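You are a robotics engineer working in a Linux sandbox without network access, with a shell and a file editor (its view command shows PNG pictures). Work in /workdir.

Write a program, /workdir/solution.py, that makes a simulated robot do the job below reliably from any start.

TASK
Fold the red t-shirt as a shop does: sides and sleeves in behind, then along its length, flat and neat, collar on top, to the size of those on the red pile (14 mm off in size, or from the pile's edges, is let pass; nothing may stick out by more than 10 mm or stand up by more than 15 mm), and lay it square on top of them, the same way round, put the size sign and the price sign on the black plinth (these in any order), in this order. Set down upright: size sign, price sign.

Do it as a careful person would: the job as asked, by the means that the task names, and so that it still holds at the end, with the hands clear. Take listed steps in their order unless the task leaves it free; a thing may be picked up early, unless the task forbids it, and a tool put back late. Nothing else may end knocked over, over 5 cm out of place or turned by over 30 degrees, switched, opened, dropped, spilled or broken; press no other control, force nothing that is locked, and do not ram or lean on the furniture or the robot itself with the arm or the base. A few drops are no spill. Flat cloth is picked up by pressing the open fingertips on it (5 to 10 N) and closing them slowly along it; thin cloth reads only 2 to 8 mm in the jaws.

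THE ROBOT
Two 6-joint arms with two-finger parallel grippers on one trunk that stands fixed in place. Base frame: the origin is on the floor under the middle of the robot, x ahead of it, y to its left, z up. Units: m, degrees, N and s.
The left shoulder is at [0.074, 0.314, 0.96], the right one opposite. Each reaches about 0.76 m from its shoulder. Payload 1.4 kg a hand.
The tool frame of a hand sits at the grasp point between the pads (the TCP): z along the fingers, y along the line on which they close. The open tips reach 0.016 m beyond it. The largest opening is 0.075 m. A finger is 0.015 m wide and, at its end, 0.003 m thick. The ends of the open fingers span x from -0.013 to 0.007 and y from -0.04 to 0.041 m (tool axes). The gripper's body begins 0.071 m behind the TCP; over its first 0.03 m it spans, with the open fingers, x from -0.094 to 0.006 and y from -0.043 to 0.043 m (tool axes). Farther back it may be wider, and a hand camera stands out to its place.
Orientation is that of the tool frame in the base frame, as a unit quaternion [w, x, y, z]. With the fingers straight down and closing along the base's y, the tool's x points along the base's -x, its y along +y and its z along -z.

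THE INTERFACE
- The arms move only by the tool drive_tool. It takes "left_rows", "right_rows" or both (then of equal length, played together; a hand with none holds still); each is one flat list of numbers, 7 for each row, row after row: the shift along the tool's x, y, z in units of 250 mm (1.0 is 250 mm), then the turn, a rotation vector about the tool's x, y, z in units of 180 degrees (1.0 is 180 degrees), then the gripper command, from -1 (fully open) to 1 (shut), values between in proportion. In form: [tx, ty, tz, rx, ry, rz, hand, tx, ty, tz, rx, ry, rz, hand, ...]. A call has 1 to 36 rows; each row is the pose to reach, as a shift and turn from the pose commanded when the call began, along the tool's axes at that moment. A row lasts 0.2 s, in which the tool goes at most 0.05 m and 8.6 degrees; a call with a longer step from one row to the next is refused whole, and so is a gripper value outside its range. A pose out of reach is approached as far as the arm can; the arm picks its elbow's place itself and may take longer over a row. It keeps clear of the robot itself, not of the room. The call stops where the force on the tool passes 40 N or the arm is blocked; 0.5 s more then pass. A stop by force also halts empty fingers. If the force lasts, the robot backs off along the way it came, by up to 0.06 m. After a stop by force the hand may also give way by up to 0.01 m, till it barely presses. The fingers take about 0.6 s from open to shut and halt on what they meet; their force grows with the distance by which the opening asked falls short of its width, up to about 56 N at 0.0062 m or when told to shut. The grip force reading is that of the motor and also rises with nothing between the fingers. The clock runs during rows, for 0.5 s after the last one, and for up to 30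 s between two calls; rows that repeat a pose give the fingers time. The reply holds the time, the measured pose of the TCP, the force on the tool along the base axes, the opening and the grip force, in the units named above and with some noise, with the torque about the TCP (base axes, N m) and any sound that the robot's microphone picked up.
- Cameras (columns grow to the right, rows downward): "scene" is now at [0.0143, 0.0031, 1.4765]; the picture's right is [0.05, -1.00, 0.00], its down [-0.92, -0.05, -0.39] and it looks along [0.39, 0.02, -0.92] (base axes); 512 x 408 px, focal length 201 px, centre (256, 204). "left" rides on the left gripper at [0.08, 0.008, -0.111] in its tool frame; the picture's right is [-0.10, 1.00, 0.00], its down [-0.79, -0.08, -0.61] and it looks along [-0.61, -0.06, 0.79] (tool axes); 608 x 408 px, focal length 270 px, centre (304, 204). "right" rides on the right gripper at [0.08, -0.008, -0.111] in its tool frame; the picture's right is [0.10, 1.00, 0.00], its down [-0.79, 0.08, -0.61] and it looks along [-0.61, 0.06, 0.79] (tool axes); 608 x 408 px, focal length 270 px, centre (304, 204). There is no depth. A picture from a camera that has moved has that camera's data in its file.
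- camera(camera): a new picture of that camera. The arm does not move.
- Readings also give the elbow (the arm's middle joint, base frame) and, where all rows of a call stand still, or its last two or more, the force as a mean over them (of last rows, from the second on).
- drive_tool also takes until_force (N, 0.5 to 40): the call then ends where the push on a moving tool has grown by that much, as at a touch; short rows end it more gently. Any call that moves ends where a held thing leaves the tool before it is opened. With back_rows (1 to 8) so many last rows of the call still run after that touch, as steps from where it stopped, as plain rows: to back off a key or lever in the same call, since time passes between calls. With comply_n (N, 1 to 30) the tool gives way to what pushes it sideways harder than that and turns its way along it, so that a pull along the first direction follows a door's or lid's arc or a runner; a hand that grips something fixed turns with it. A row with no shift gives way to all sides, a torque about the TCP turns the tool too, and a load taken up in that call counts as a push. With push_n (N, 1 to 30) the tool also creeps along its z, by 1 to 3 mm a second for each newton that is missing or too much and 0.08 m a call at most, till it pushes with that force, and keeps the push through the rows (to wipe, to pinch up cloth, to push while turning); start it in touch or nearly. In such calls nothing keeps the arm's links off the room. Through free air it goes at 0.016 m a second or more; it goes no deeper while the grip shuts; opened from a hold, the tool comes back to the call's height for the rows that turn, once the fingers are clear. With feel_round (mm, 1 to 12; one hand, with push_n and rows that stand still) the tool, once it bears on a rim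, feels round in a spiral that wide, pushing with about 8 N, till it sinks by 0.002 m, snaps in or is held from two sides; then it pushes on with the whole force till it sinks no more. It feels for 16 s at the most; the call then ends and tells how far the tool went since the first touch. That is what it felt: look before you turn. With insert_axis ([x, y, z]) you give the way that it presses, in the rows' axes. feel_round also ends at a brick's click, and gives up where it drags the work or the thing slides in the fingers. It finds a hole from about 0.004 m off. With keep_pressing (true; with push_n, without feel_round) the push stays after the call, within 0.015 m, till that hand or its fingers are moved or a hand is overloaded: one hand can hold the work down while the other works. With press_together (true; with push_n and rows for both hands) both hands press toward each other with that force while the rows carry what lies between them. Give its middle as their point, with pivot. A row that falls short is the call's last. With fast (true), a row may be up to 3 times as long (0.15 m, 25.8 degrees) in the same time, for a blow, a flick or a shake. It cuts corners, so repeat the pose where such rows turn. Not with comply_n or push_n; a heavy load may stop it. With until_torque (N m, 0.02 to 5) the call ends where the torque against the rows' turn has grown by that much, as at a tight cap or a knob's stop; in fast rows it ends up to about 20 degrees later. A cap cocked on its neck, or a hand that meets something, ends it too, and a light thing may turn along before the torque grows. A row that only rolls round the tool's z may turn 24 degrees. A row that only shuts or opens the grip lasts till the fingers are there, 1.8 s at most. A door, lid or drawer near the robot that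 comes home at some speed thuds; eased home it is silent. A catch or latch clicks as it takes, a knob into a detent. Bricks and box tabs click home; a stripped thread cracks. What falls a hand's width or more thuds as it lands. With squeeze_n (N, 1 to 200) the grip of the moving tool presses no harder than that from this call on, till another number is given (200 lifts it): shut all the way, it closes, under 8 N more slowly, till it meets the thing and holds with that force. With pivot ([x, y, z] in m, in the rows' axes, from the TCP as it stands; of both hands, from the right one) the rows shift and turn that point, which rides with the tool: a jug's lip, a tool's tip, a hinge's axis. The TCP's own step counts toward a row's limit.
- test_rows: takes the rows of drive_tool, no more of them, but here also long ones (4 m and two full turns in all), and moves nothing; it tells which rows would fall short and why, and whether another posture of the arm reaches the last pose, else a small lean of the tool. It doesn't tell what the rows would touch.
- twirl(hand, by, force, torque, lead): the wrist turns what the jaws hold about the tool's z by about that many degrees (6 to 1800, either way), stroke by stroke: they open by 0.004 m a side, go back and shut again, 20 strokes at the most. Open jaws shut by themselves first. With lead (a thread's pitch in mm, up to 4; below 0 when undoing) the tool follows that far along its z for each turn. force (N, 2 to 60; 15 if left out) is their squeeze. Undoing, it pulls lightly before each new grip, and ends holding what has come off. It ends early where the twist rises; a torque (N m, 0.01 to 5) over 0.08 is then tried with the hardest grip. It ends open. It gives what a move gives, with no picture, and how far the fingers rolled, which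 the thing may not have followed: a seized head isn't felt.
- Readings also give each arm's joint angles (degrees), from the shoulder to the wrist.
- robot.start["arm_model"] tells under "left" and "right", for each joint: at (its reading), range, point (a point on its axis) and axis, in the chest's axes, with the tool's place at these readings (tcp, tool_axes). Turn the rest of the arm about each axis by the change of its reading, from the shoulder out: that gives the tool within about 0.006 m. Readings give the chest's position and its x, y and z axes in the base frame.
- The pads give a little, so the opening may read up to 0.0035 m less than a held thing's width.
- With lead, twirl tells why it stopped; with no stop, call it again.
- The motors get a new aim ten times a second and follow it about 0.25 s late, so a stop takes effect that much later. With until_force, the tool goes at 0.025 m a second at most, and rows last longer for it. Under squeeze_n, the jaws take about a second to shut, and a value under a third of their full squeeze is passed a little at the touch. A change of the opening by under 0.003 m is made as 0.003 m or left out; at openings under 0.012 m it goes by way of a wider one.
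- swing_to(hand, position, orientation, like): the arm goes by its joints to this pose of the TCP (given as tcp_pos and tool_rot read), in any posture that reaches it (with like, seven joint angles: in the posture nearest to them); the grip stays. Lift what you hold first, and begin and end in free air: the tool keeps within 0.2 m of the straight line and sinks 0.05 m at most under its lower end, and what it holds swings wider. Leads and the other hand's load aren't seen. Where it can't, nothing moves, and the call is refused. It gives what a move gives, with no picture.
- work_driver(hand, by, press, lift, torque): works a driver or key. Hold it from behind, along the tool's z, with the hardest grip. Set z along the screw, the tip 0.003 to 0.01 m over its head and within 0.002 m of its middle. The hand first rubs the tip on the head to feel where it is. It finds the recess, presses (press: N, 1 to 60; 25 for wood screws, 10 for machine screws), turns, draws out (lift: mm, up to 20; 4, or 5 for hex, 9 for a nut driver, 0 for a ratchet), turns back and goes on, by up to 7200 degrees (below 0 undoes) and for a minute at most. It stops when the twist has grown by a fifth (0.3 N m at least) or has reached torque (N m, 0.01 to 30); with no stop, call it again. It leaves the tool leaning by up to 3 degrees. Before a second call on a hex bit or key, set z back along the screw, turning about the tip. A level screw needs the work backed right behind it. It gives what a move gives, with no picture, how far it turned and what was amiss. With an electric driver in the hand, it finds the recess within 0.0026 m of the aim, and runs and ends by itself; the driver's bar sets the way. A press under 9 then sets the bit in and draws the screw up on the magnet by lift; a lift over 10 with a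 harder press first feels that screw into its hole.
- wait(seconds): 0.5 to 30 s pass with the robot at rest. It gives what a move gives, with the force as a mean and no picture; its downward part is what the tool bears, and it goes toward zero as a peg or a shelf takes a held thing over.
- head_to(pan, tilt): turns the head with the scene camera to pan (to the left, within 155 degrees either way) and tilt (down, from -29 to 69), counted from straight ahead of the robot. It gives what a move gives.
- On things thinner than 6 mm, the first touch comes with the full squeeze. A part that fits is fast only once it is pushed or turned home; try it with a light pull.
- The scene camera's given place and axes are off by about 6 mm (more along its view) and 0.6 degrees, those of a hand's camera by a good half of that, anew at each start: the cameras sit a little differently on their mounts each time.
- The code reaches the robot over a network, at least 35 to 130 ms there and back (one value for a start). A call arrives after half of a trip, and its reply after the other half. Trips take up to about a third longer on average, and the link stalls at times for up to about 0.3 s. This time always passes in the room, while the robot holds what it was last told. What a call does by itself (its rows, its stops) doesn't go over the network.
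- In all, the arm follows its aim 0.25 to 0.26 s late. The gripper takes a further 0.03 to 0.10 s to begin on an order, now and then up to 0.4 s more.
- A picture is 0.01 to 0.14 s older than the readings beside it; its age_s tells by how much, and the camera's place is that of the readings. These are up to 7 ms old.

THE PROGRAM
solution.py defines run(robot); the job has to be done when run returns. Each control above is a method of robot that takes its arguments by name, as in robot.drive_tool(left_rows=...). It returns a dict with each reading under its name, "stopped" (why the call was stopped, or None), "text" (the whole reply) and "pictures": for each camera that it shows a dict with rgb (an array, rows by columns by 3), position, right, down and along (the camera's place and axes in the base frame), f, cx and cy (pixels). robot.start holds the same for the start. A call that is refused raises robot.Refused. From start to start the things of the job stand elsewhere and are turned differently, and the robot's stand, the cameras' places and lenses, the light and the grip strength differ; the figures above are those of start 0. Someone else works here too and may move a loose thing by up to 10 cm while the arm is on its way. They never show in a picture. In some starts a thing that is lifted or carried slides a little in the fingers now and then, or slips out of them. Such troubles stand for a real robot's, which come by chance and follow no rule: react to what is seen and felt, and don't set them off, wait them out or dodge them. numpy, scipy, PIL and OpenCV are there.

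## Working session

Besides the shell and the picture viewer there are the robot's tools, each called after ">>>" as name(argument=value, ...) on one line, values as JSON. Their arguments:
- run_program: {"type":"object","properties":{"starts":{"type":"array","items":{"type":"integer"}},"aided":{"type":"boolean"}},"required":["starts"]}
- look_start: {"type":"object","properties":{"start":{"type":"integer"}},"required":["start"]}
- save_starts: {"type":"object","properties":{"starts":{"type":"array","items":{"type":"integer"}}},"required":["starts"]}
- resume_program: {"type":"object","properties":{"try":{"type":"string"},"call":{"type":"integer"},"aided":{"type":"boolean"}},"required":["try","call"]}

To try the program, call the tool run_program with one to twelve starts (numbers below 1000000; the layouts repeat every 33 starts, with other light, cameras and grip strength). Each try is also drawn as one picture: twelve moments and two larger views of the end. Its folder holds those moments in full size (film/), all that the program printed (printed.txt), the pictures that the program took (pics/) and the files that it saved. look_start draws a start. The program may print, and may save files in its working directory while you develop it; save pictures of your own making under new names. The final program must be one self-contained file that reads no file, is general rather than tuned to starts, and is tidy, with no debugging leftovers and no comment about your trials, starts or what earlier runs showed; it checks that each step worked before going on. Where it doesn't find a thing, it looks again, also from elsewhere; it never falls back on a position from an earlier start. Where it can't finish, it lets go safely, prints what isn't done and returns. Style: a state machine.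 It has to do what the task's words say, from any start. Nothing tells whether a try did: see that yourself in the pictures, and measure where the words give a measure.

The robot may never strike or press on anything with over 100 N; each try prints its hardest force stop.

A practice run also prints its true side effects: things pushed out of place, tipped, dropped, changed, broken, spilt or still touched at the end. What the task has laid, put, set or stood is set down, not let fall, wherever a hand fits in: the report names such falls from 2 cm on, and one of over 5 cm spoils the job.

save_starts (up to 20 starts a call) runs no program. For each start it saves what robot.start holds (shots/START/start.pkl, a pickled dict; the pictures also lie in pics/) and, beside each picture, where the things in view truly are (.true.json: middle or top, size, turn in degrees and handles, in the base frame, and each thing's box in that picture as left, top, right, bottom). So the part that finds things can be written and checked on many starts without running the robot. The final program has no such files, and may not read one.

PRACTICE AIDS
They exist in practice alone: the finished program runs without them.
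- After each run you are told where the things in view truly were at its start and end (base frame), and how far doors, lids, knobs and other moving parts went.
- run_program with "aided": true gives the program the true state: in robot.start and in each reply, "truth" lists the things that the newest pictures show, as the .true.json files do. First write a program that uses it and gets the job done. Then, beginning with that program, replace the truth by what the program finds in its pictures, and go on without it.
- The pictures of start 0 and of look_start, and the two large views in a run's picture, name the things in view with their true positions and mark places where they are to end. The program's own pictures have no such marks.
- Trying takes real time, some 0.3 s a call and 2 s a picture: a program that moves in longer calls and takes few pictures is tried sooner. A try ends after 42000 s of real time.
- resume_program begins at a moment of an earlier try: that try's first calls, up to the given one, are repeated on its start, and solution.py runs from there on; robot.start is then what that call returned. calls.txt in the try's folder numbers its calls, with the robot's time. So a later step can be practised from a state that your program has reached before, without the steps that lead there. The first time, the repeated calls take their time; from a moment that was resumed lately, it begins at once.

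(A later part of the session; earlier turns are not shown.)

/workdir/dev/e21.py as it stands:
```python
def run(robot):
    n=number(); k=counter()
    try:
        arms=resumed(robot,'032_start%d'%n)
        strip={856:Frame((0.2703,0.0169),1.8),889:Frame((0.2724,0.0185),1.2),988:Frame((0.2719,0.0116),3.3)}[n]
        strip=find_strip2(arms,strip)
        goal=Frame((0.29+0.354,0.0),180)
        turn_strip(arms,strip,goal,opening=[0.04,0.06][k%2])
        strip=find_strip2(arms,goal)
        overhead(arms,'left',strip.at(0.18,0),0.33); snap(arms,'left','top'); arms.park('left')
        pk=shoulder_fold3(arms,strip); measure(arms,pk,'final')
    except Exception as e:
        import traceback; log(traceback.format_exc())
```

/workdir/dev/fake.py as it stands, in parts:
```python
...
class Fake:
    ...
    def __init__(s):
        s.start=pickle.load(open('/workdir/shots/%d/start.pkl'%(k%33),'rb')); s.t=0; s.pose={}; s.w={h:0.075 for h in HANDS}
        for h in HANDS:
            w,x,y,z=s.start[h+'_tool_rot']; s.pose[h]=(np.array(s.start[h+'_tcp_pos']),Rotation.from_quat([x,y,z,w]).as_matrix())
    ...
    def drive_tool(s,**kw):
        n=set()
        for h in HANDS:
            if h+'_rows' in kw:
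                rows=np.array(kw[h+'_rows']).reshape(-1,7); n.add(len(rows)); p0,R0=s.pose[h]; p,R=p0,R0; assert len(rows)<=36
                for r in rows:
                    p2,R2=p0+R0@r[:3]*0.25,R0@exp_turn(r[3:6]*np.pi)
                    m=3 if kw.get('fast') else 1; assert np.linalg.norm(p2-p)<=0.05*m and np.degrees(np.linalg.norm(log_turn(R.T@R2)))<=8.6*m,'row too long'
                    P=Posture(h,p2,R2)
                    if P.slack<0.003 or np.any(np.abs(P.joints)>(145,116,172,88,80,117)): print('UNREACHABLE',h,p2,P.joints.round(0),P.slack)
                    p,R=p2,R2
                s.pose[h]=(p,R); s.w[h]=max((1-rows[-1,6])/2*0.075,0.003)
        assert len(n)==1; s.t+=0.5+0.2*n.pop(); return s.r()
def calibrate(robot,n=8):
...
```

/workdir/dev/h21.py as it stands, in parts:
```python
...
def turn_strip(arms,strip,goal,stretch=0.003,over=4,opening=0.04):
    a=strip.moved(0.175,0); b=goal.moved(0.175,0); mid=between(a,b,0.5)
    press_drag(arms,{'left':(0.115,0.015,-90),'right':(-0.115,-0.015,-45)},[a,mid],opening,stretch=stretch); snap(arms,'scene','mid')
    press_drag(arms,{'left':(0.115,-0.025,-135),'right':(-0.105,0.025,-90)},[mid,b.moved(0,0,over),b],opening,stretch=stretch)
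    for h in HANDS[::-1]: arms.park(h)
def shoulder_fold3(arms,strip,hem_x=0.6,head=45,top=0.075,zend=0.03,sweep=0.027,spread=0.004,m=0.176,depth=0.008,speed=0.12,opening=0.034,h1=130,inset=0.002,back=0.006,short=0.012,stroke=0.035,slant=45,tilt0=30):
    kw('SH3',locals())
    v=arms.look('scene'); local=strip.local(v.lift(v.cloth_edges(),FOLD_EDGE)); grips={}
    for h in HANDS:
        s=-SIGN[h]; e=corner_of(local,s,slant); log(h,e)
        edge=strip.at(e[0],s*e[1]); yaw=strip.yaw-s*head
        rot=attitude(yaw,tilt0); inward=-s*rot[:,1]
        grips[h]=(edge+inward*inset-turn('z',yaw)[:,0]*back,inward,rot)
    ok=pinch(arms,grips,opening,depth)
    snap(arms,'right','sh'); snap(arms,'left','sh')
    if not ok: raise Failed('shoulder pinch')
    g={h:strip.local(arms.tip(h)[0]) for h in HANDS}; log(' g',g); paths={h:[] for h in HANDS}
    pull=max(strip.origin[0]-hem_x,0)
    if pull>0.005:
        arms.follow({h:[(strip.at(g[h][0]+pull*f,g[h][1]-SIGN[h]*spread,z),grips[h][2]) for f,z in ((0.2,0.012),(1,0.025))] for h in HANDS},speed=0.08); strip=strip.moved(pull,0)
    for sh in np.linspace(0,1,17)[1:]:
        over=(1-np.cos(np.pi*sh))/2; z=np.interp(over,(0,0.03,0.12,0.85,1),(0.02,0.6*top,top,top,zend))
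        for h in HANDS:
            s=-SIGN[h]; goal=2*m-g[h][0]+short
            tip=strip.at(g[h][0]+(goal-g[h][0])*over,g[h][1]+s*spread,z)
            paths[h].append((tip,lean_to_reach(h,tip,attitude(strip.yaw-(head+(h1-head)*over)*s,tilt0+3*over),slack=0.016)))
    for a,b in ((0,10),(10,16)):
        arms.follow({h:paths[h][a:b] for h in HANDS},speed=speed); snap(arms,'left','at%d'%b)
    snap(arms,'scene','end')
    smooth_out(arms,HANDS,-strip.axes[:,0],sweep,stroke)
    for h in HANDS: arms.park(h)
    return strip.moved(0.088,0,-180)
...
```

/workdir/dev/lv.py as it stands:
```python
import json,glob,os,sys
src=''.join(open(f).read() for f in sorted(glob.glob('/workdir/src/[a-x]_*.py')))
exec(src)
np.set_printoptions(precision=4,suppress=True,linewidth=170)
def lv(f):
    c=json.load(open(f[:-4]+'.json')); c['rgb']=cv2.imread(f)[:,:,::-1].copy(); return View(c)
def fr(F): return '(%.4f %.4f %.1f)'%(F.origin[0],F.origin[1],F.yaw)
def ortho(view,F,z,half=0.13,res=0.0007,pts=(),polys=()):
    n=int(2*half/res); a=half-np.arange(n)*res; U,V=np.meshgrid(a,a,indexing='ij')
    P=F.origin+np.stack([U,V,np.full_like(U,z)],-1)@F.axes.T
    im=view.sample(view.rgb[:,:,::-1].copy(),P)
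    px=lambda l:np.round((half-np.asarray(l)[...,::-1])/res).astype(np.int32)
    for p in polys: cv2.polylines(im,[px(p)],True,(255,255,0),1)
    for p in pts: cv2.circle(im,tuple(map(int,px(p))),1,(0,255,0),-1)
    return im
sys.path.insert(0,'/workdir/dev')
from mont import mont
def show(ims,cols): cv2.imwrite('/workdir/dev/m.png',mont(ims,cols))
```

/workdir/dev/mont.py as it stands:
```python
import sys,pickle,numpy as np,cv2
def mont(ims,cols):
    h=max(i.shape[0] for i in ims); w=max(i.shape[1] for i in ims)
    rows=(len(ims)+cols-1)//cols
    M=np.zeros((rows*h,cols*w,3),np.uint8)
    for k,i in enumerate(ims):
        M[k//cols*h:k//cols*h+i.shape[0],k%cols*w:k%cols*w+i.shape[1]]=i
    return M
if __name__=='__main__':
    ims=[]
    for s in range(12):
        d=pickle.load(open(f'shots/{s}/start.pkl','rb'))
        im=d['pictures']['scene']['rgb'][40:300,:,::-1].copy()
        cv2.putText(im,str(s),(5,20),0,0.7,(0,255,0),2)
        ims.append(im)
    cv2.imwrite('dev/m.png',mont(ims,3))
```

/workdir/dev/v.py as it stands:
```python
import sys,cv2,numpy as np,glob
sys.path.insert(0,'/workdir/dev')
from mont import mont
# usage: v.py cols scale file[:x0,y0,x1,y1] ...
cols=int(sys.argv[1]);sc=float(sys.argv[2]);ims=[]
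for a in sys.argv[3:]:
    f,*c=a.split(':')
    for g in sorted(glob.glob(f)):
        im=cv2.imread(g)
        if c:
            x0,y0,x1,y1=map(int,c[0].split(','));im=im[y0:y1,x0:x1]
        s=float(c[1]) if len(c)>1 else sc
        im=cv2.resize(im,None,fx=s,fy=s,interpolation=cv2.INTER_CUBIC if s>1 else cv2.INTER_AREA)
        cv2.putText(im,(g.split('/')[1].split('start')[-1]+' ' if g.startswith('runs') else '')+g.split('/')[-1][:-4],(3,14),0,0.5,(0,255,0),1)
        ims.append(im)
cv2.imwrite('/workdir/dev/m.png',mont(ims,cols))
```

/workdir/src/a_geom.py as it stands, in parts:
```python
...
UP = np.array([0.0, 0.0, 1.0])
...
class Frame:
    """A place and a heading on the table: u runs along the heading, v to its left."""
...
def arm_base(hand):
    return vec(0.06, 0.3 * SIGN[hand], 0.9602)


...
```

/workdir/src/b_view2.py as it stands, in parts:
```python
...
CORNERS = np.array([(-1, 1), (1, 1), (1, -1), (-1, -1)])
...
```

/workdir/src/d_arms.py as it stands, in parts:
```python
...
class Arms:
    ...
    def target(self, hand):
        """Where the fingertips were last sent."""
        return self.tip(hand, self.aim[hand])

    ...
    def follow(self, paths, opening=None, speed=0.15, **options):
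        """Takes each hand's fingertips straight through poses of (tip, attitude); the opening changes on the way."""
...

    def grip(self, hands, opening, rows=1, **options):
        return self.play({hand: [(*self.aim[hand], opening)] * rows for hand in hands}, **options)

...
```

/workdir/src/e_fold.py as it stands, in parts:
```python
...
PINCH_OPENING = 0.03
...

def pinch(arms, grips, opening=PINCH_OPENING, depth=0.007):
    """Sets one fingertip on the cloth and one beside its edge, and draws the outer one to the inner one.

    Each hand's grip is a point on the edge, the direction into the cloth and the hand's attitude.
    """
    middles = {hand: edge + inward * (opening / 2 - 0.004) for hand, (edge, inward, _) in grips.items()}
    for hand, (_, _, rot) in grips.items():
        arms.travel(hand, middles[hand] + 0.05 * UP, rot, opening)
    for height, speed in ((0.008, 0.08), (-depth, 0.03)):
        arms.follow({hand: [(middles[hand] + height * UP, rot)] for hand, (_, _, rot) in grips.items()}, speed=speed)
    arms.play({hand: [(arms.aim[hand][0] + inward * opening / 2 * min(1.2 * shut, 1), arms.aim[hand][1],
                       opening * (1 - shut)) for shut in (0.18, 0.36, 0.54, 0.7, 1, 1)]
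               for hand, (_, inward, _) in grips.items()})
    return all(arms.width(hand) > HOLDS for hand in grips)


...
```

```bash
cd /workdir && python3 - <<'EOF'
s=open('src/e_fold.py').read()
s=s.replace('''    for height, speed in ((0.008, 0.08), (-depth, 0.03)):
        arms.follow({hand: [(middles[hand] + height * UP, rot)] for hand, (_, _, rot) in grips.items()}, speed=speed)
''','''    for height, speed in ((0.008, 0.08), (-0.001, 0.03)):
        arms.follow({hand: [(middles[hand] + height * UP, rot)] for hand, (_, _, rot) in grips.items()}, speed=speed)
    arms.bear_down(list(grips), force)
''').replace("opening=PINCH_OPENING, depth=0.007","opening=PINCH_OPENING, force=10")
open('src/e_fold.py','w').write(s)
s=open('src/d_arms.py').read()
s=s.replace('''    def grip(self,''','''    def bear_down(self, hands, force):
        """Presses on the table with about this force, which follows from how far the soft arm gives."""
        for _ in range(3):
            steps = {}
            for hand in hands:
                tip, aim = self.tip(hand)[0], self.target(hand)[0]
                stiffness = np.interp(np.linalg.norm((tip - arm_base(hand))[:2]), (0.35, 0.6), (2300, 900))
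                steps[hand] = np.clip(tip[2] - aim[2] - force / stiffness, -0.005, 0.005)
            if max(map(abs, steps.values())) < 0.0015:
                break
            self.follow({hand: [(self.target(hand)[0] + step * UP, self.target(hand)[1])]
                         for hand, step in steps.items()})

    def grip(self,''')
open('src/d_arms.py','w').write(s)
s=open('dev/h21.py').read()
s=s.replace("{'left':(0.115,0.015,-90),'right':(-0.115,-0.015,-45)}","{'left':(0.115,0.02,-15),'right':(-0.115,-0.02,-60)}").replace("{'left':(0.115,-0.025,-135),'right':(-0.105,0.025,-90)}","{'left':(0.115,-0.025,-122),'right':(-0.105,0.025,-165)}")
s=s.replace("head=45,","head=58,").replace("depth=0.008,","force=10,").replace("opening,depth)","opening,force)").replace("tilt0=30","tilt0=32").replace("tilt0+3*over","tilt0").replace("over=4,","over=6,")
open('dev/h21.py','w').write(s)
EOF
sed -i 's/        assert len(n)==1; s.t+=/        for h in HANDS: s.pose[h]=(np.maximum(s.pose[h][0],(-9,-9,TABLE+0.016)),s.pose[h][1])\n        assert len(n)==1; s.t+=/; s/p0,R0=s.pose\[h\]; p,R=p0,R0/p0,R0=s.cmd.get(h,s.pose[h]); p,R=p0,R0/; s/s.pose\[h\]=(p,R); s.w/s.cmd[h]=s.pose[h]=(p,R); s.w/; s/s.t=0; s.pose={}/s.t=0; s.cmd={}; s.pose={}/' dev/fake.py
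dev/b.sh dev/h11.py dev/h12.py dev/h15.py dev/h16.py dev/h18.py dev/h19.py dev/h20.py dev/h21.py dev/e21.py; python3 dev/fake.py 856 90 | cut -c1-110 | grep -E "UNR|Fail|NOT|#(2[0-9]|1[0-5]|[0-9]) "; echo 0 > dev/counter
```

```text
built
  #2 t=5.2 r n=21 tip=[330.9  -1.2  67. ] d=[-0. -0.  0.] z=[-0. -0. -1.] F=[0, 0, 0] w=60.0 gf=0 wall=0   
  #3 t=10.3 l n=23 tip=[559.5  46.   69.4] d=[-0.  0.  0.] z=[ 0.33 -0.17 -0.93] F=[0, 0, 0] w=60.0 gf=0 wall=
  #4 t=11.0 l n=1 tip=[559.5  46.   69.4] d=[-0.  0.  0.] z=[ 0.33 -0.17 -0.93] F=[0, 0, 0] w=60.0 gf=0 wall=0
  #4 t=11.0 r n=1 tip=[330.9  -1.2  67. ] d=[-0. -0.  0.] z=[-0. -0. -1.] F=[0, 0, 0] w=60.0 gf=0 wall=0   
  #5 t=12.1 l n=3 tip=[559.5  46.   24.4] d=[-0.  0.  0.] z=[ 0.3  -0.16 -0.94] F=[0, 0, 0] w=60.0 gf=0 wall=0
  #5 t=12.1 r n=3 tip=[330.9  -1.2  22. ] d=[-0. -0.  0.] z=[-0. -0. -1.] F=[0, 0, 0] w=60.0 gf=0 wall=0   
  #6 t=13.4 l n=4 tip=[559.5  46.    1.6] d=[-0.  0.  2.] z=[ 0.3  -0.16 -0.94] F=[0, 0, 0] w=60.0 gf=0 wall=0
  #6 t=13.4 r n=4 tip=[330.9  -1.2   0.8] d=[-0. -0.  4.] z=[-0. -0. -1.] F=[0, 0, 0] w=60.0 gf=0 wall=0   
  #7 t=16.9 l n=15 tip=[435.3 128.9   0.3] d=[-0.  0.  3.] z=[ 0. -0. -1.] F=[0, 0, 0] w=60.0 gf=0 wall=0   
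  #7 t=16.9 r n=15 tip=[ 479.  -106.5   -3. ] d=[-0. -0.  0.] z=[-0. -0. -1.] F=[0, 0, 0] w=60.0 gf=0 wall=0  
  #8 t=18.0 l n=3 tip=[435.3 128.9  66.7] d=[-0.  0.  0.] z=[-0.  0. -1.] F=[0, 0, 0] w=60.0 gf=0 wall=0   
  #8 t=18.0 r n=3 tip=[ 479.  -106.5   70. ] d=[-0. -0.  0.] z=[-0. -0. -1.] F=[0, 0, 0] w=60.0 gf=0 wall=0   
  #10 t=21.5 l n=15 tip=[480.3 126.6  67. ] d=[-0.  0.  0.] z=[-0.  0. -1.] F=[0, 0, 0] w=60.0 gf=0 wall=0   
  #10 t=21.5 r n=15 tip=[433.8 -94.2  67. ] d=[-0. -0.  0.] z=[-0. -0. -1.] F=[0, 0, 0] w=60.0 gf=0 wall=0   
  #11 t=22.6 l n=3 tip=[480.3 126.6  22. ] d=[-0.  0.  0.] z=[-0.  0. -1.] F=[0, 0, 0] w=60.0 gf=0 wall=0   
  #11 t=22.6 r n=3 tip=[433.8 -94.2  22. ] d=[-0. -0.  0.] z=[-0. -0. -1.] F=[0, 0, 0] w=60.0 gf=0 wall=0   
  #12 t=23.9 l n=4 tip=[480.3 126.6  -3. ] d=[-0.  0.  0.] z=[-0.  0. -1.] F=[0, 0, 0] w=60.0 gf=0 wall=0   
  #12 t=23.9 r n=4 tip=[433.8 -94.2   0.5] d=[-0. -0.  4.] z=[-0. -0. -1.] F=[0, 0, 0] w=60.0 gf=0 wall=0   
  #13 t=28.0 l n=18 tip=[351.   25.    0.5] d=[-0.  0.  3.] z=[ 0. -0. -1.] F=[0, 0, 0] w=60.0 gf=0 wall=0   
  #13 t=28.0 r n=18 tip=[577.  -25.   -0.1] d=[ 0. -0.  0.] z=[ 0.38  0.2  -0.9 ] F=[0, 0, 0] w=60.0 gf=0 wall
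  #14 t=29.1 l n=3 tip=[351.   25.   66.5] d=[-0.  0.  0.] z=[-0.  0. -1.] F=[0, 0, 0] w=60.0 gf=0 wall=0   
  #14 t=29.1 r n=3 tip=[577. -25.  70.] d=[ 0. -0.  0.] z=[ 0.4   0.21 -0.89] F=[0, 0, 0] w=60.0 gf=0 wall=0  
  #15 t=34.4 r n=24 tip=[ 193.6 -579.9  232.6] d=[ 0.  0. -0.] z=[ 0.05 -0.05 -1.  ] F=[0, 0, 0] w=60.0 gf=0 w
  #21 t=57.2 l n=34 tip=[324.9  63.1  50. ] d=[-0.  0.  0.] z=[-0.28 -0.45 -0.85] F=[0, 0, 0] w=34.0 gf=0 wall
  #22 t=64.5 r n=34 tip=[324.9 -63.1  50. ] d=[-0. -0.  0.] z=[-0.28  0.45 -0.85] F=[0, 0, 0] w=34.0 gf=0 wall
  #23 t=65.6 l n=3 tip=[324.9  63.1   8. ] d=[-0.  0.  0.] z=[-0.28 -0.45 -0.85] F=[0, 0, 0] w=34.0 gf=0 wall=
  #23 t=65.6 r n=3 tip=[324.9 -63.1   8. ] d=[-0. -0.  0.] z=[-0.28  0.45 -0.85] F=[0, 0, 0] w=34.0 gf=0 wall=
  #24 t=66.5 l n=2 tip=[324.9  63.1   1.3] d=[-0.  0.  2.] z=[-0.28 -0.45 -0.85] F=[0, 0, 0] w=34.0 gf=0 wall=
  #24 t=66.5 r n=2 tip=[324.9 -63.1   2.1] d=[-0. -0.  3.] z=[-0.28  0.45 -0.85] F=[0, 0, 0] w=34.0 gf=0 wall=
  #25 t=67.2 l n=1 tip=[324.9  63.1   1.3] d=[-0.  0.  4.] z=[-0.28 -0.45 -0.85] F=[0, 0, 0] w=34.0 gf=0 wall=
  #25 t=67.2 r n=1 tip=[324.9 -63.2   2.1] d=[-0. -0.  4.] z=[-0.28  0.45 -0.85] F=[0, 0, 0] w=34.0 gf=0 wall=
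  #26 t=68.9 l n=6 tip=[339.1  54.1   1.2] d=[-0.  0.  4.] z=[-0.28 -0.45 -0.85] F=[0, 0, 0] w=3.0 gf=0 wall=1
  #26 t=68.9 r n=6 tip=[339.4 -54.5   2. ] d=[-0. -0.  4.] z=[-0.28  0.45 -0.85] F=[0, 0, 0] w=3.0 gf=0 wall=1
  #29 t=70.4 l n=5 tip=[295.1  58.1  25. ] d=[-0.  0.  0.] z=[-0.28 -0.45 -0.85] F=[0, 0, 0] w=3.0 gf=0 wall=1
  #29 t=70.4 r n=5 tip=[295.4 -58.5  25. ] d=[-0. -0.  0.] z=[-0.28  0.45 -0.85] F=[0, 0, 0] w=3.0 gf=0 wall=1
```

>>> resume_program(try="032_start856", call=96, aided=true)

```text
start 856: the program ran to its end; ended at 292 s after 47 calls; force stops 0; side effects: none; picture: runs/042_start856/film.png
truly, at the start (base frame, m): red t-shirt middle [0.51, 0.028, 0.742], its own corners (two of the hem, then the upper outer ends) [[0.32, -0.097, 0.742], [0.335, 0.172, 0.745], [0.609, 0.232, 0.743], [0.586, -0.186, 0.743]], the middle of its top edge [0.67, 0.019, 0.742], 100% lying open; size sign middle [0.4, 0.465, 0.761], turned -28.0 degrees; black plinth top [0.365, -0.34, 0.755], turned -90.0 degrees; price sign middle [0.527, 0.283, 0.761], turned 75.0 degrees; folded red t-shirt middle [0.522, -0.304, 0.77], turned -96.0 degrees; folded red t-shirt middle [0.518, -0.306, 0.75], turned -99.0 degrees
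truly, at the end (base frame, m): red t-shirt middle [0.488, 0.0, 0.752], its own corners (two of the hem, then the upper outer ends) [[0.575, 0.032, 0.749], [0.578, -0.032, 0.753], [0.471, 0.038, 0.755], [0.489, -0.024, 0.745]], the middle of its top edge [0.563, -0.002, 0.753], 31% lying open; size sign middle [0.4, 0.465, 0.761], turned -28.0 degrees; black plinth top [0.365, -0.34, 0.755], turned -90.0 degrees; price sign middle [0.527, 0.283, 0.761], turned 75.0 degrees
```

>>> resume_program(try="032_start988", call=112, aided=true)

```text
start 988: the program ran to its end; ended at 331 s after 48 calls; force stops 0; side effects: none; picture: runs/043_start988/film.png
truly, at the start (base frame, m): red t-shirt middle [0.51, 0.028, 0.742], its own corners (two of the hem, then the upper outer ends) [[0.32, -0.097, 0.742], [0.335, 0.172, 0.745], [0.609, 0.232, 0.743], [0.586, -0.186, 0.743]], the middle of its top edge [0.67, 0.019, 0.742], 100% lying open; size sign middle [0.4, 0.465, 0.761], turned -28.0 degrees; black plinth top [0.365, -0.34, 0.755], turned -90.0 degrees; price sign middle [0.527, 0.283, 0.761], turned 75.0 degrees; folded red t-shirt middle [0.522, -0.304, 0.77], turned -96.0 degrees; folded red t-shirt middle [0.518, -0.306, 0.75], turned -99.0 degrees
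truly, at the end (base frame, m): red t-shirt middle [0.489, 0.001, 0.751], its own corners (two of the hem, then the upper outer ends) [[0.576, 0.038, 0.75], [0.577, -0.028, 0.753], [0.475, 0.045, 0.753], [0.502, -0.03, 0.745]], the middle of its top edge [0.565, -0.006, 0.746], 31% lying open; size sign middle [0.4, 0.465, 0.761], turned -28.0 degrees; black plinth top [0.365, -0.34, 0.755], turned -90.0 degrees; price sign middle [0.579, 0.279, 0.761], turned 79.0 degrees
```

```bash
cd /workdir && grep -hE "NOTOK|PROF|MEAS|^strip|Fail|^left|^right|^ g" runs/042_start856/log.txt runs/043_start988/log.txt | cut -c1-330;  python3 dev/v.py 4 2 'runs/04[23]_start*/v0[3]*_s.png:150,110,310,290' 'runs/04[23]_start*/v*final_s.png:150,110,310,290' 'runs/04[23]_start*/v*final*_l.png:100,0,500,300:1'  'runs/04[23]_start*/v*at*_l.png:100,0,500,300:1' 'runs/04[23]_start*/v*sh*.png:100,0,500,300:1' 
```

```text
strip (0.2704 0.0196 0.6) 178 0.9270845
  PROF strip          L   76   78   84   85   81   75   69 | R   80   82   82   82   79   79   76 | W  156  160  166  167  160  153  145
strip (0.6522 -0.0055 179.8) 180 0.9364765
  PROF strip          L   75   78   85   83   80   74   69 | R   79   80   82   81   78   79   77 | W  155  159  167  164  158  153  146
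left [0.3354 0.0694]
right [0.3411 0.0581]
 g {'left': array([ 0.3084, -0.057 ]), 'right': array([0.315, 0.046])}
MEAS final (0.5120 -0.0049 -0.2) -1 -1 176 188 3.0
strip (0.2713 0.0190 0.4) 173 0.9317337
  PROF strip          L   74   78   83   80   78   73   68 | R   85   87   84   80   75   75   73 | W  159  165  166  160  153  149  141
strip (0.6510 -0.0055 179.7) 208 0.93747455
  PROF strip          L   74   79   83   81   78   73   68 | R   84   85   82   78   76   76   76 | W  158  164  165  159  153  149  144
left [0.3343 0.071 ]
right [0.3419 0.0575]
 g {'left': array([ 0.3088, -0.0581]), 'right': array([0.3162, 0.0453])}
MEAS final (0.5120 -0.0047 -0.3) -3 0 171 187 1.0
```

View /workdir/dev/m.png

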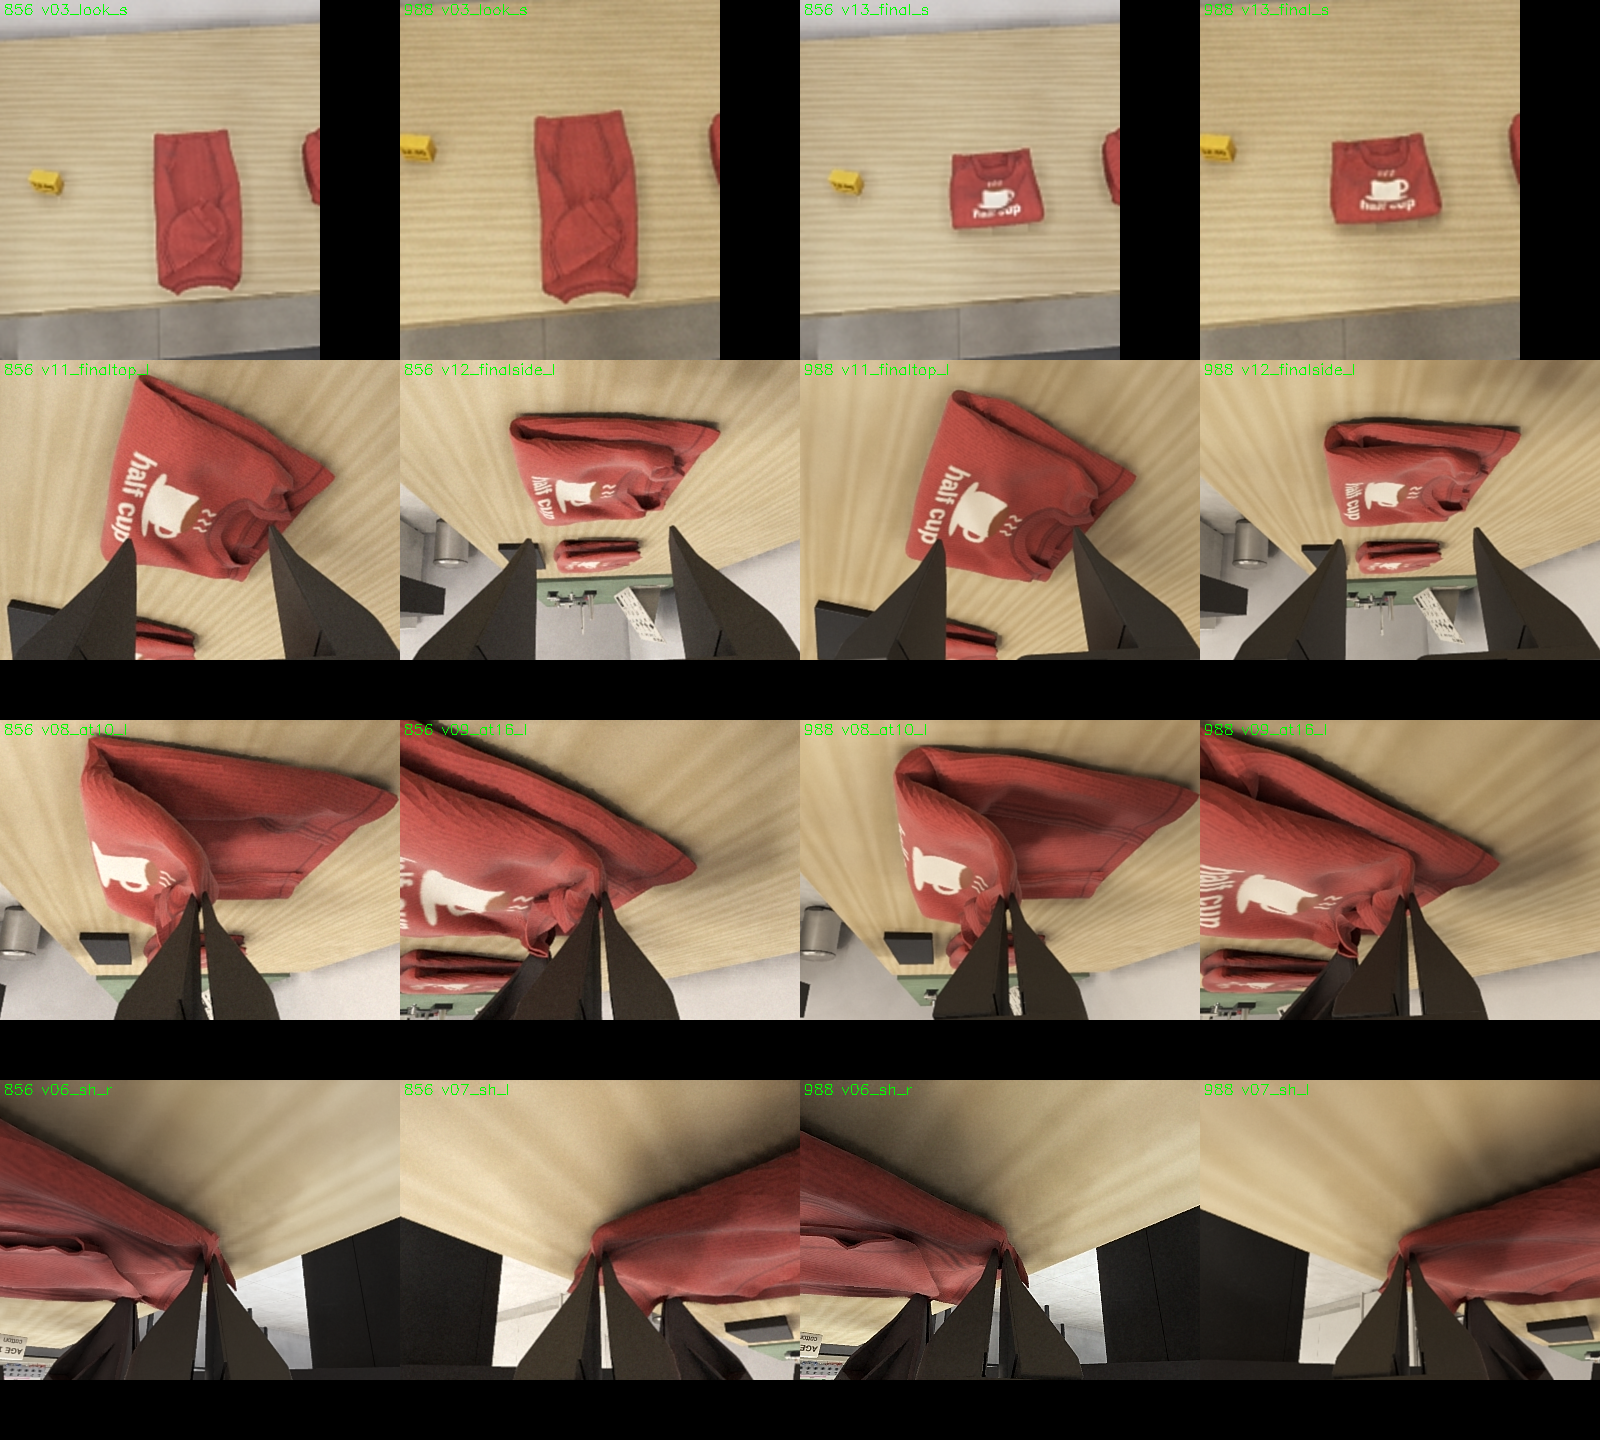

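```bash
cd /workdir; cat > /tmp/a.py <<'EOF'
exec(open('/workdir/dev/lv.py').read())
ims=[]; R=CORNERS*(0.089,0.0815)
for d in ('runs/042_start856/','runs/043_start988/'):
    ims.append(ortho(lv(glob.glob(d+'*finaltop_l.png')[0]),Frame((0.51,-0.005),0),0.015,0.13,0.0005,polys=[R]))
    ims.append(ortho(lv(glob.glob(d+'*final_s.png')[0]),Frame((0.51,-0.005),0),0.015,0.13,0.0005,polys=[R]))
    ims.append(ortho(lv(glob.glob(d+'*final_s.png')[0]),Frame((0.531,-0.3),-5.3),0.03,0.13,0.0005,polys=[R]))
show(ims,3)
EOF
python3 /tmp/a.py; grep -A22 "^SH3" runs/043_start988/log.txt | cut -c1-150; grep truth runs/042_start856/log.txt runs/043_start988/log.txt | cut -c1-200
```

```text
SH3 {'hem_x': 0.6, 'head': 58, 'top': 0.075, 'zend': 0.03, 'sweep': 0.027, 'spread': 0.004, 'm': 0.176, 'force': 10, 'speed': 0.12, 'opening': 0.034, 
  pic v05_look_s
   truth [0.462, -0.003, 0.746] top 0.764 [[0.63, 0.033, 0.75], [0.629, -0.03, 0.753], [0.41, 0.047, 0.751], [0.376, -0.045, 0.753]] [0.3, -0.006, 0.7
left [0.3343 0.071 ]
right [0.3419 0.0575]
  #23 t=281.4 l n=34 tip=[333.   63.7  51.6] d=[ 0. -1.  2.] z=[-0.28 -0.45 -0.85] F=[-3.3, 2.6, 0.5] w=33.6 gf=0.2 wall=134   
  #24 t=289.3 r n=35 tip=[324.3 -59.8  50.8] d=[-0. -2.  1.] z=[-0.28  0.45 -0.85] F=[1.4, 1.0, 0.7] w=33.9 gf=0.0 wall=138   
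  #25 t=290.6 l n=3 tip=[333.4  63.5   9.5] d=[ 0. -1.  1.] z=[-0.28 -0.45 -0.85] F=[-0.2, 0.2, 1.6] w=33.6 gf=0.1 wall=141   
  #25 t=290.6 r n=3 tip=[324.4 -59.4   9. ] d=[-0. -1.  1.] z=[-0.28  0.45 -0.85] F=[0.0, -0.7, 1.4] w=33.9 gf=0.0 wall=141   
  #26 t=291.6 l n=2 tip=[333.   63.3   5. ] d=[ 0. -1.  6.] z=[-0.29 -0.45 -0.84] F=[-2.7, 2.5, 10.5] w=33.6 gf=0.0 wall=148   
  #26 t=291.6 r n=2 tip=[323.5 -58.1   4.5] d=[-1.  0.  5.] z=[-0.28  0.46 -0.84] F=[-3.2, -3.9, 15.8] w=33.9 gf=0.1 wall=148   
  #27 t=292.4 l n=1 tip=[332.8  63.1   5.4] d=[-0. -1.  5.] z=[-0.29 -0.45 -0.84] F=[1.9, 1.9, 8.6] w=33.6 gf=0.0 wall=156   
  #27 t=292.4 r n=1 tip=[323.4 -57.8   4.9] d=[-1.  0.  5.] z=[-0.29  0.46 -0.84] F=[-2.8, -4.0, 13.6] w=33.9 gf=0.0 wall=156   
  #28 t=294.2 l n=6 tip=[342.5  54.4   5. ] d=[-4. -1.  5.] z=[-0.3  -0.46 -0.84] F=[-2.0, 2.2, 8.2] w=2.8 gf=53.7 wall=171   
  #28 t=294.2 r n=6 tip=[334.5 -48.9   4.8] d=[-4.  0.  5.] z=[-0.3   0.46 -0.84] F=[-4.4, -3.4, 13.5] w=2.8 gf=39.8 wall=171   
  pic v06_sh_r
  pic v07_sh_l
 g {'left': array([ 0.3088, -0.0581]), 'right': array([0.3162, 0.0453])}
  #31 t=296.3 l n=5 tip=[292.2  56.7  26.3] d=[ 1. -2.  1.] z=[-0.28 -0.45 -0.85] F=[4.8, -1.3, -1.9] w=2.5 gf=54.0 wall=188   
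  #31 t=296.3 r n=5 tip=[284.2 -52.1  24.3] d=[ 1.  1. -1.] z=[-0.29  0.45 -0.84] F=[2.8, 0.8, -1.0] w=2.8 gf=40.3 wall=188   
  #32 t=299.7 l n=14 tip=[466.1  56.3  77.4] d=[-1. -1.  2.] z=[ 0.16 -0.51 -0.85] F=[-5.5, 1.7, 0.3] w=2.5 gf=54.4 wall=223   
  #32 t=299.7 r n=14 tip=[467.5 -53.7  74.4] d=[-1. -0. -1.] z=[ 0.16  0.51 -0.85] F=[-5.4, -2.5, 1.9] w=2.8 gf=39.0 wall=223   
  pic v08_at10_l
runs/042_start856/log.txt:   truth [0.44, 0.02, 0.747] top 0.769 [[0.278, -0.014, 0.749], [0.271, 0.047, 0.752], [0.492, -0.017, 0.753], [0.517, 0.059, 0.761]] [0.602, 0.027, 0.742]
runs/042_start856/log.txt:   truth [0.448, 0.01, 0.747] top 0.768 [[0.472, -0.151, 0.749], [0.409, -0.153, 0.754], [0.49, 0.057, 0.753], [0.414, 0.088, 0.758]] [0.452, 0.169, 0.742]
runs/042_start856/log.txt:   truth [0.463, -0.003, 0.746] top 0.766 [[0.628, 0.028, 0.749], [0.631, -0.032, 0.754], [0.411, 0.036, 0.752], [0.384, -0.042, 0.757]] [0.301, -0.007, 0.742]
runs/042_start856/log.txt:   truth [0.463, -0.003, 0.746] top 0.766 [[0.628, 0.028, 0.749], [0.631, -0.032, 0.754], [0.411, 0.036, 0.752], [0.384, -0.042, 0.757]] [0.301, -0.007, 0.742]
runs/042_start856/log.txt:   truth [0.488, -0.001, 0.752] top 0.787 [[0.575, 0.032, 0.749], [0.578, -0.032, 0.754], [0.471, 0.038, 0.755], [0.489, -0.024, 0.744]] [0.512, -0.008, 0.763]
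runs/042_start856/log.txt:   truth [0.488, 0.0, 0.752] top 0.775 [[0.575, 0.032, 0.749], [0.578, -0.032, 0.753], [0.471, 0.038, 0.755], [0.489, -0.024, 0.745]] [0.563, -0.002, 0.753]
runs/043_start988/log.txt:   truth [0.443, 0.019, 0.746] top 0.764 [[0.277, -0.019, 0.749], [0.274, 0.043, 0.752], [0.496, -0.03, 0.752], [0.526, 0.064, 0.756]] [0.605, 0.029, 0.742]
runs/043_start988/log.txt:   truth [0.449, 0.012, 0.746] top 0.764 [[0.477, -0.155, 0.75], [0.414, -0.152, 0.753], [0.502, 0.06, 0.752], [0.411, 0.096, 0.754]] [0.451, 0.172, 0.742]
runs/043_start988/log.txt:   truth [0.462, -0.003, 0.746] top 0.764 [[0.63, 0.033, 0.75], [0.629, -0.03, 0.753], [0.41, 0.047, 0.751], [0.376, -0.045, 0.753]] [0.3, -0.006, 0.742]
runs/043_start988/log.txt:   truth [0.462, -0.003, 0.746] top 0.764 [[0.63, 0.033, 0.75], [0.629, -0.03, 0.753], [0.41, 0.047, 0.751], [0.376, -0.045, 0.753]] [0.3, -0.006, 0.742]
runs/043_start988/log.txt:   truth [0.488, 0.0, 0.752] top 0.788 [[0.576, 0.038, 0.751], [0.577, -0.028, 0.754], [0.476, 0.045, 0.753], [0.502, -0.03, 0.745]] [0.516, -0.008, 0.762]
runs/043_start988/log.txt:   truth [0.489, 0.001, 0.751] top 0.773 [[0.576, 0.038, 0.75], [0.577, -0.028, 0.753], [0.475, 0.045, 0.753], [0.502, -0.03, 0.745]] [0.565, -0.006, 0.746]
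```

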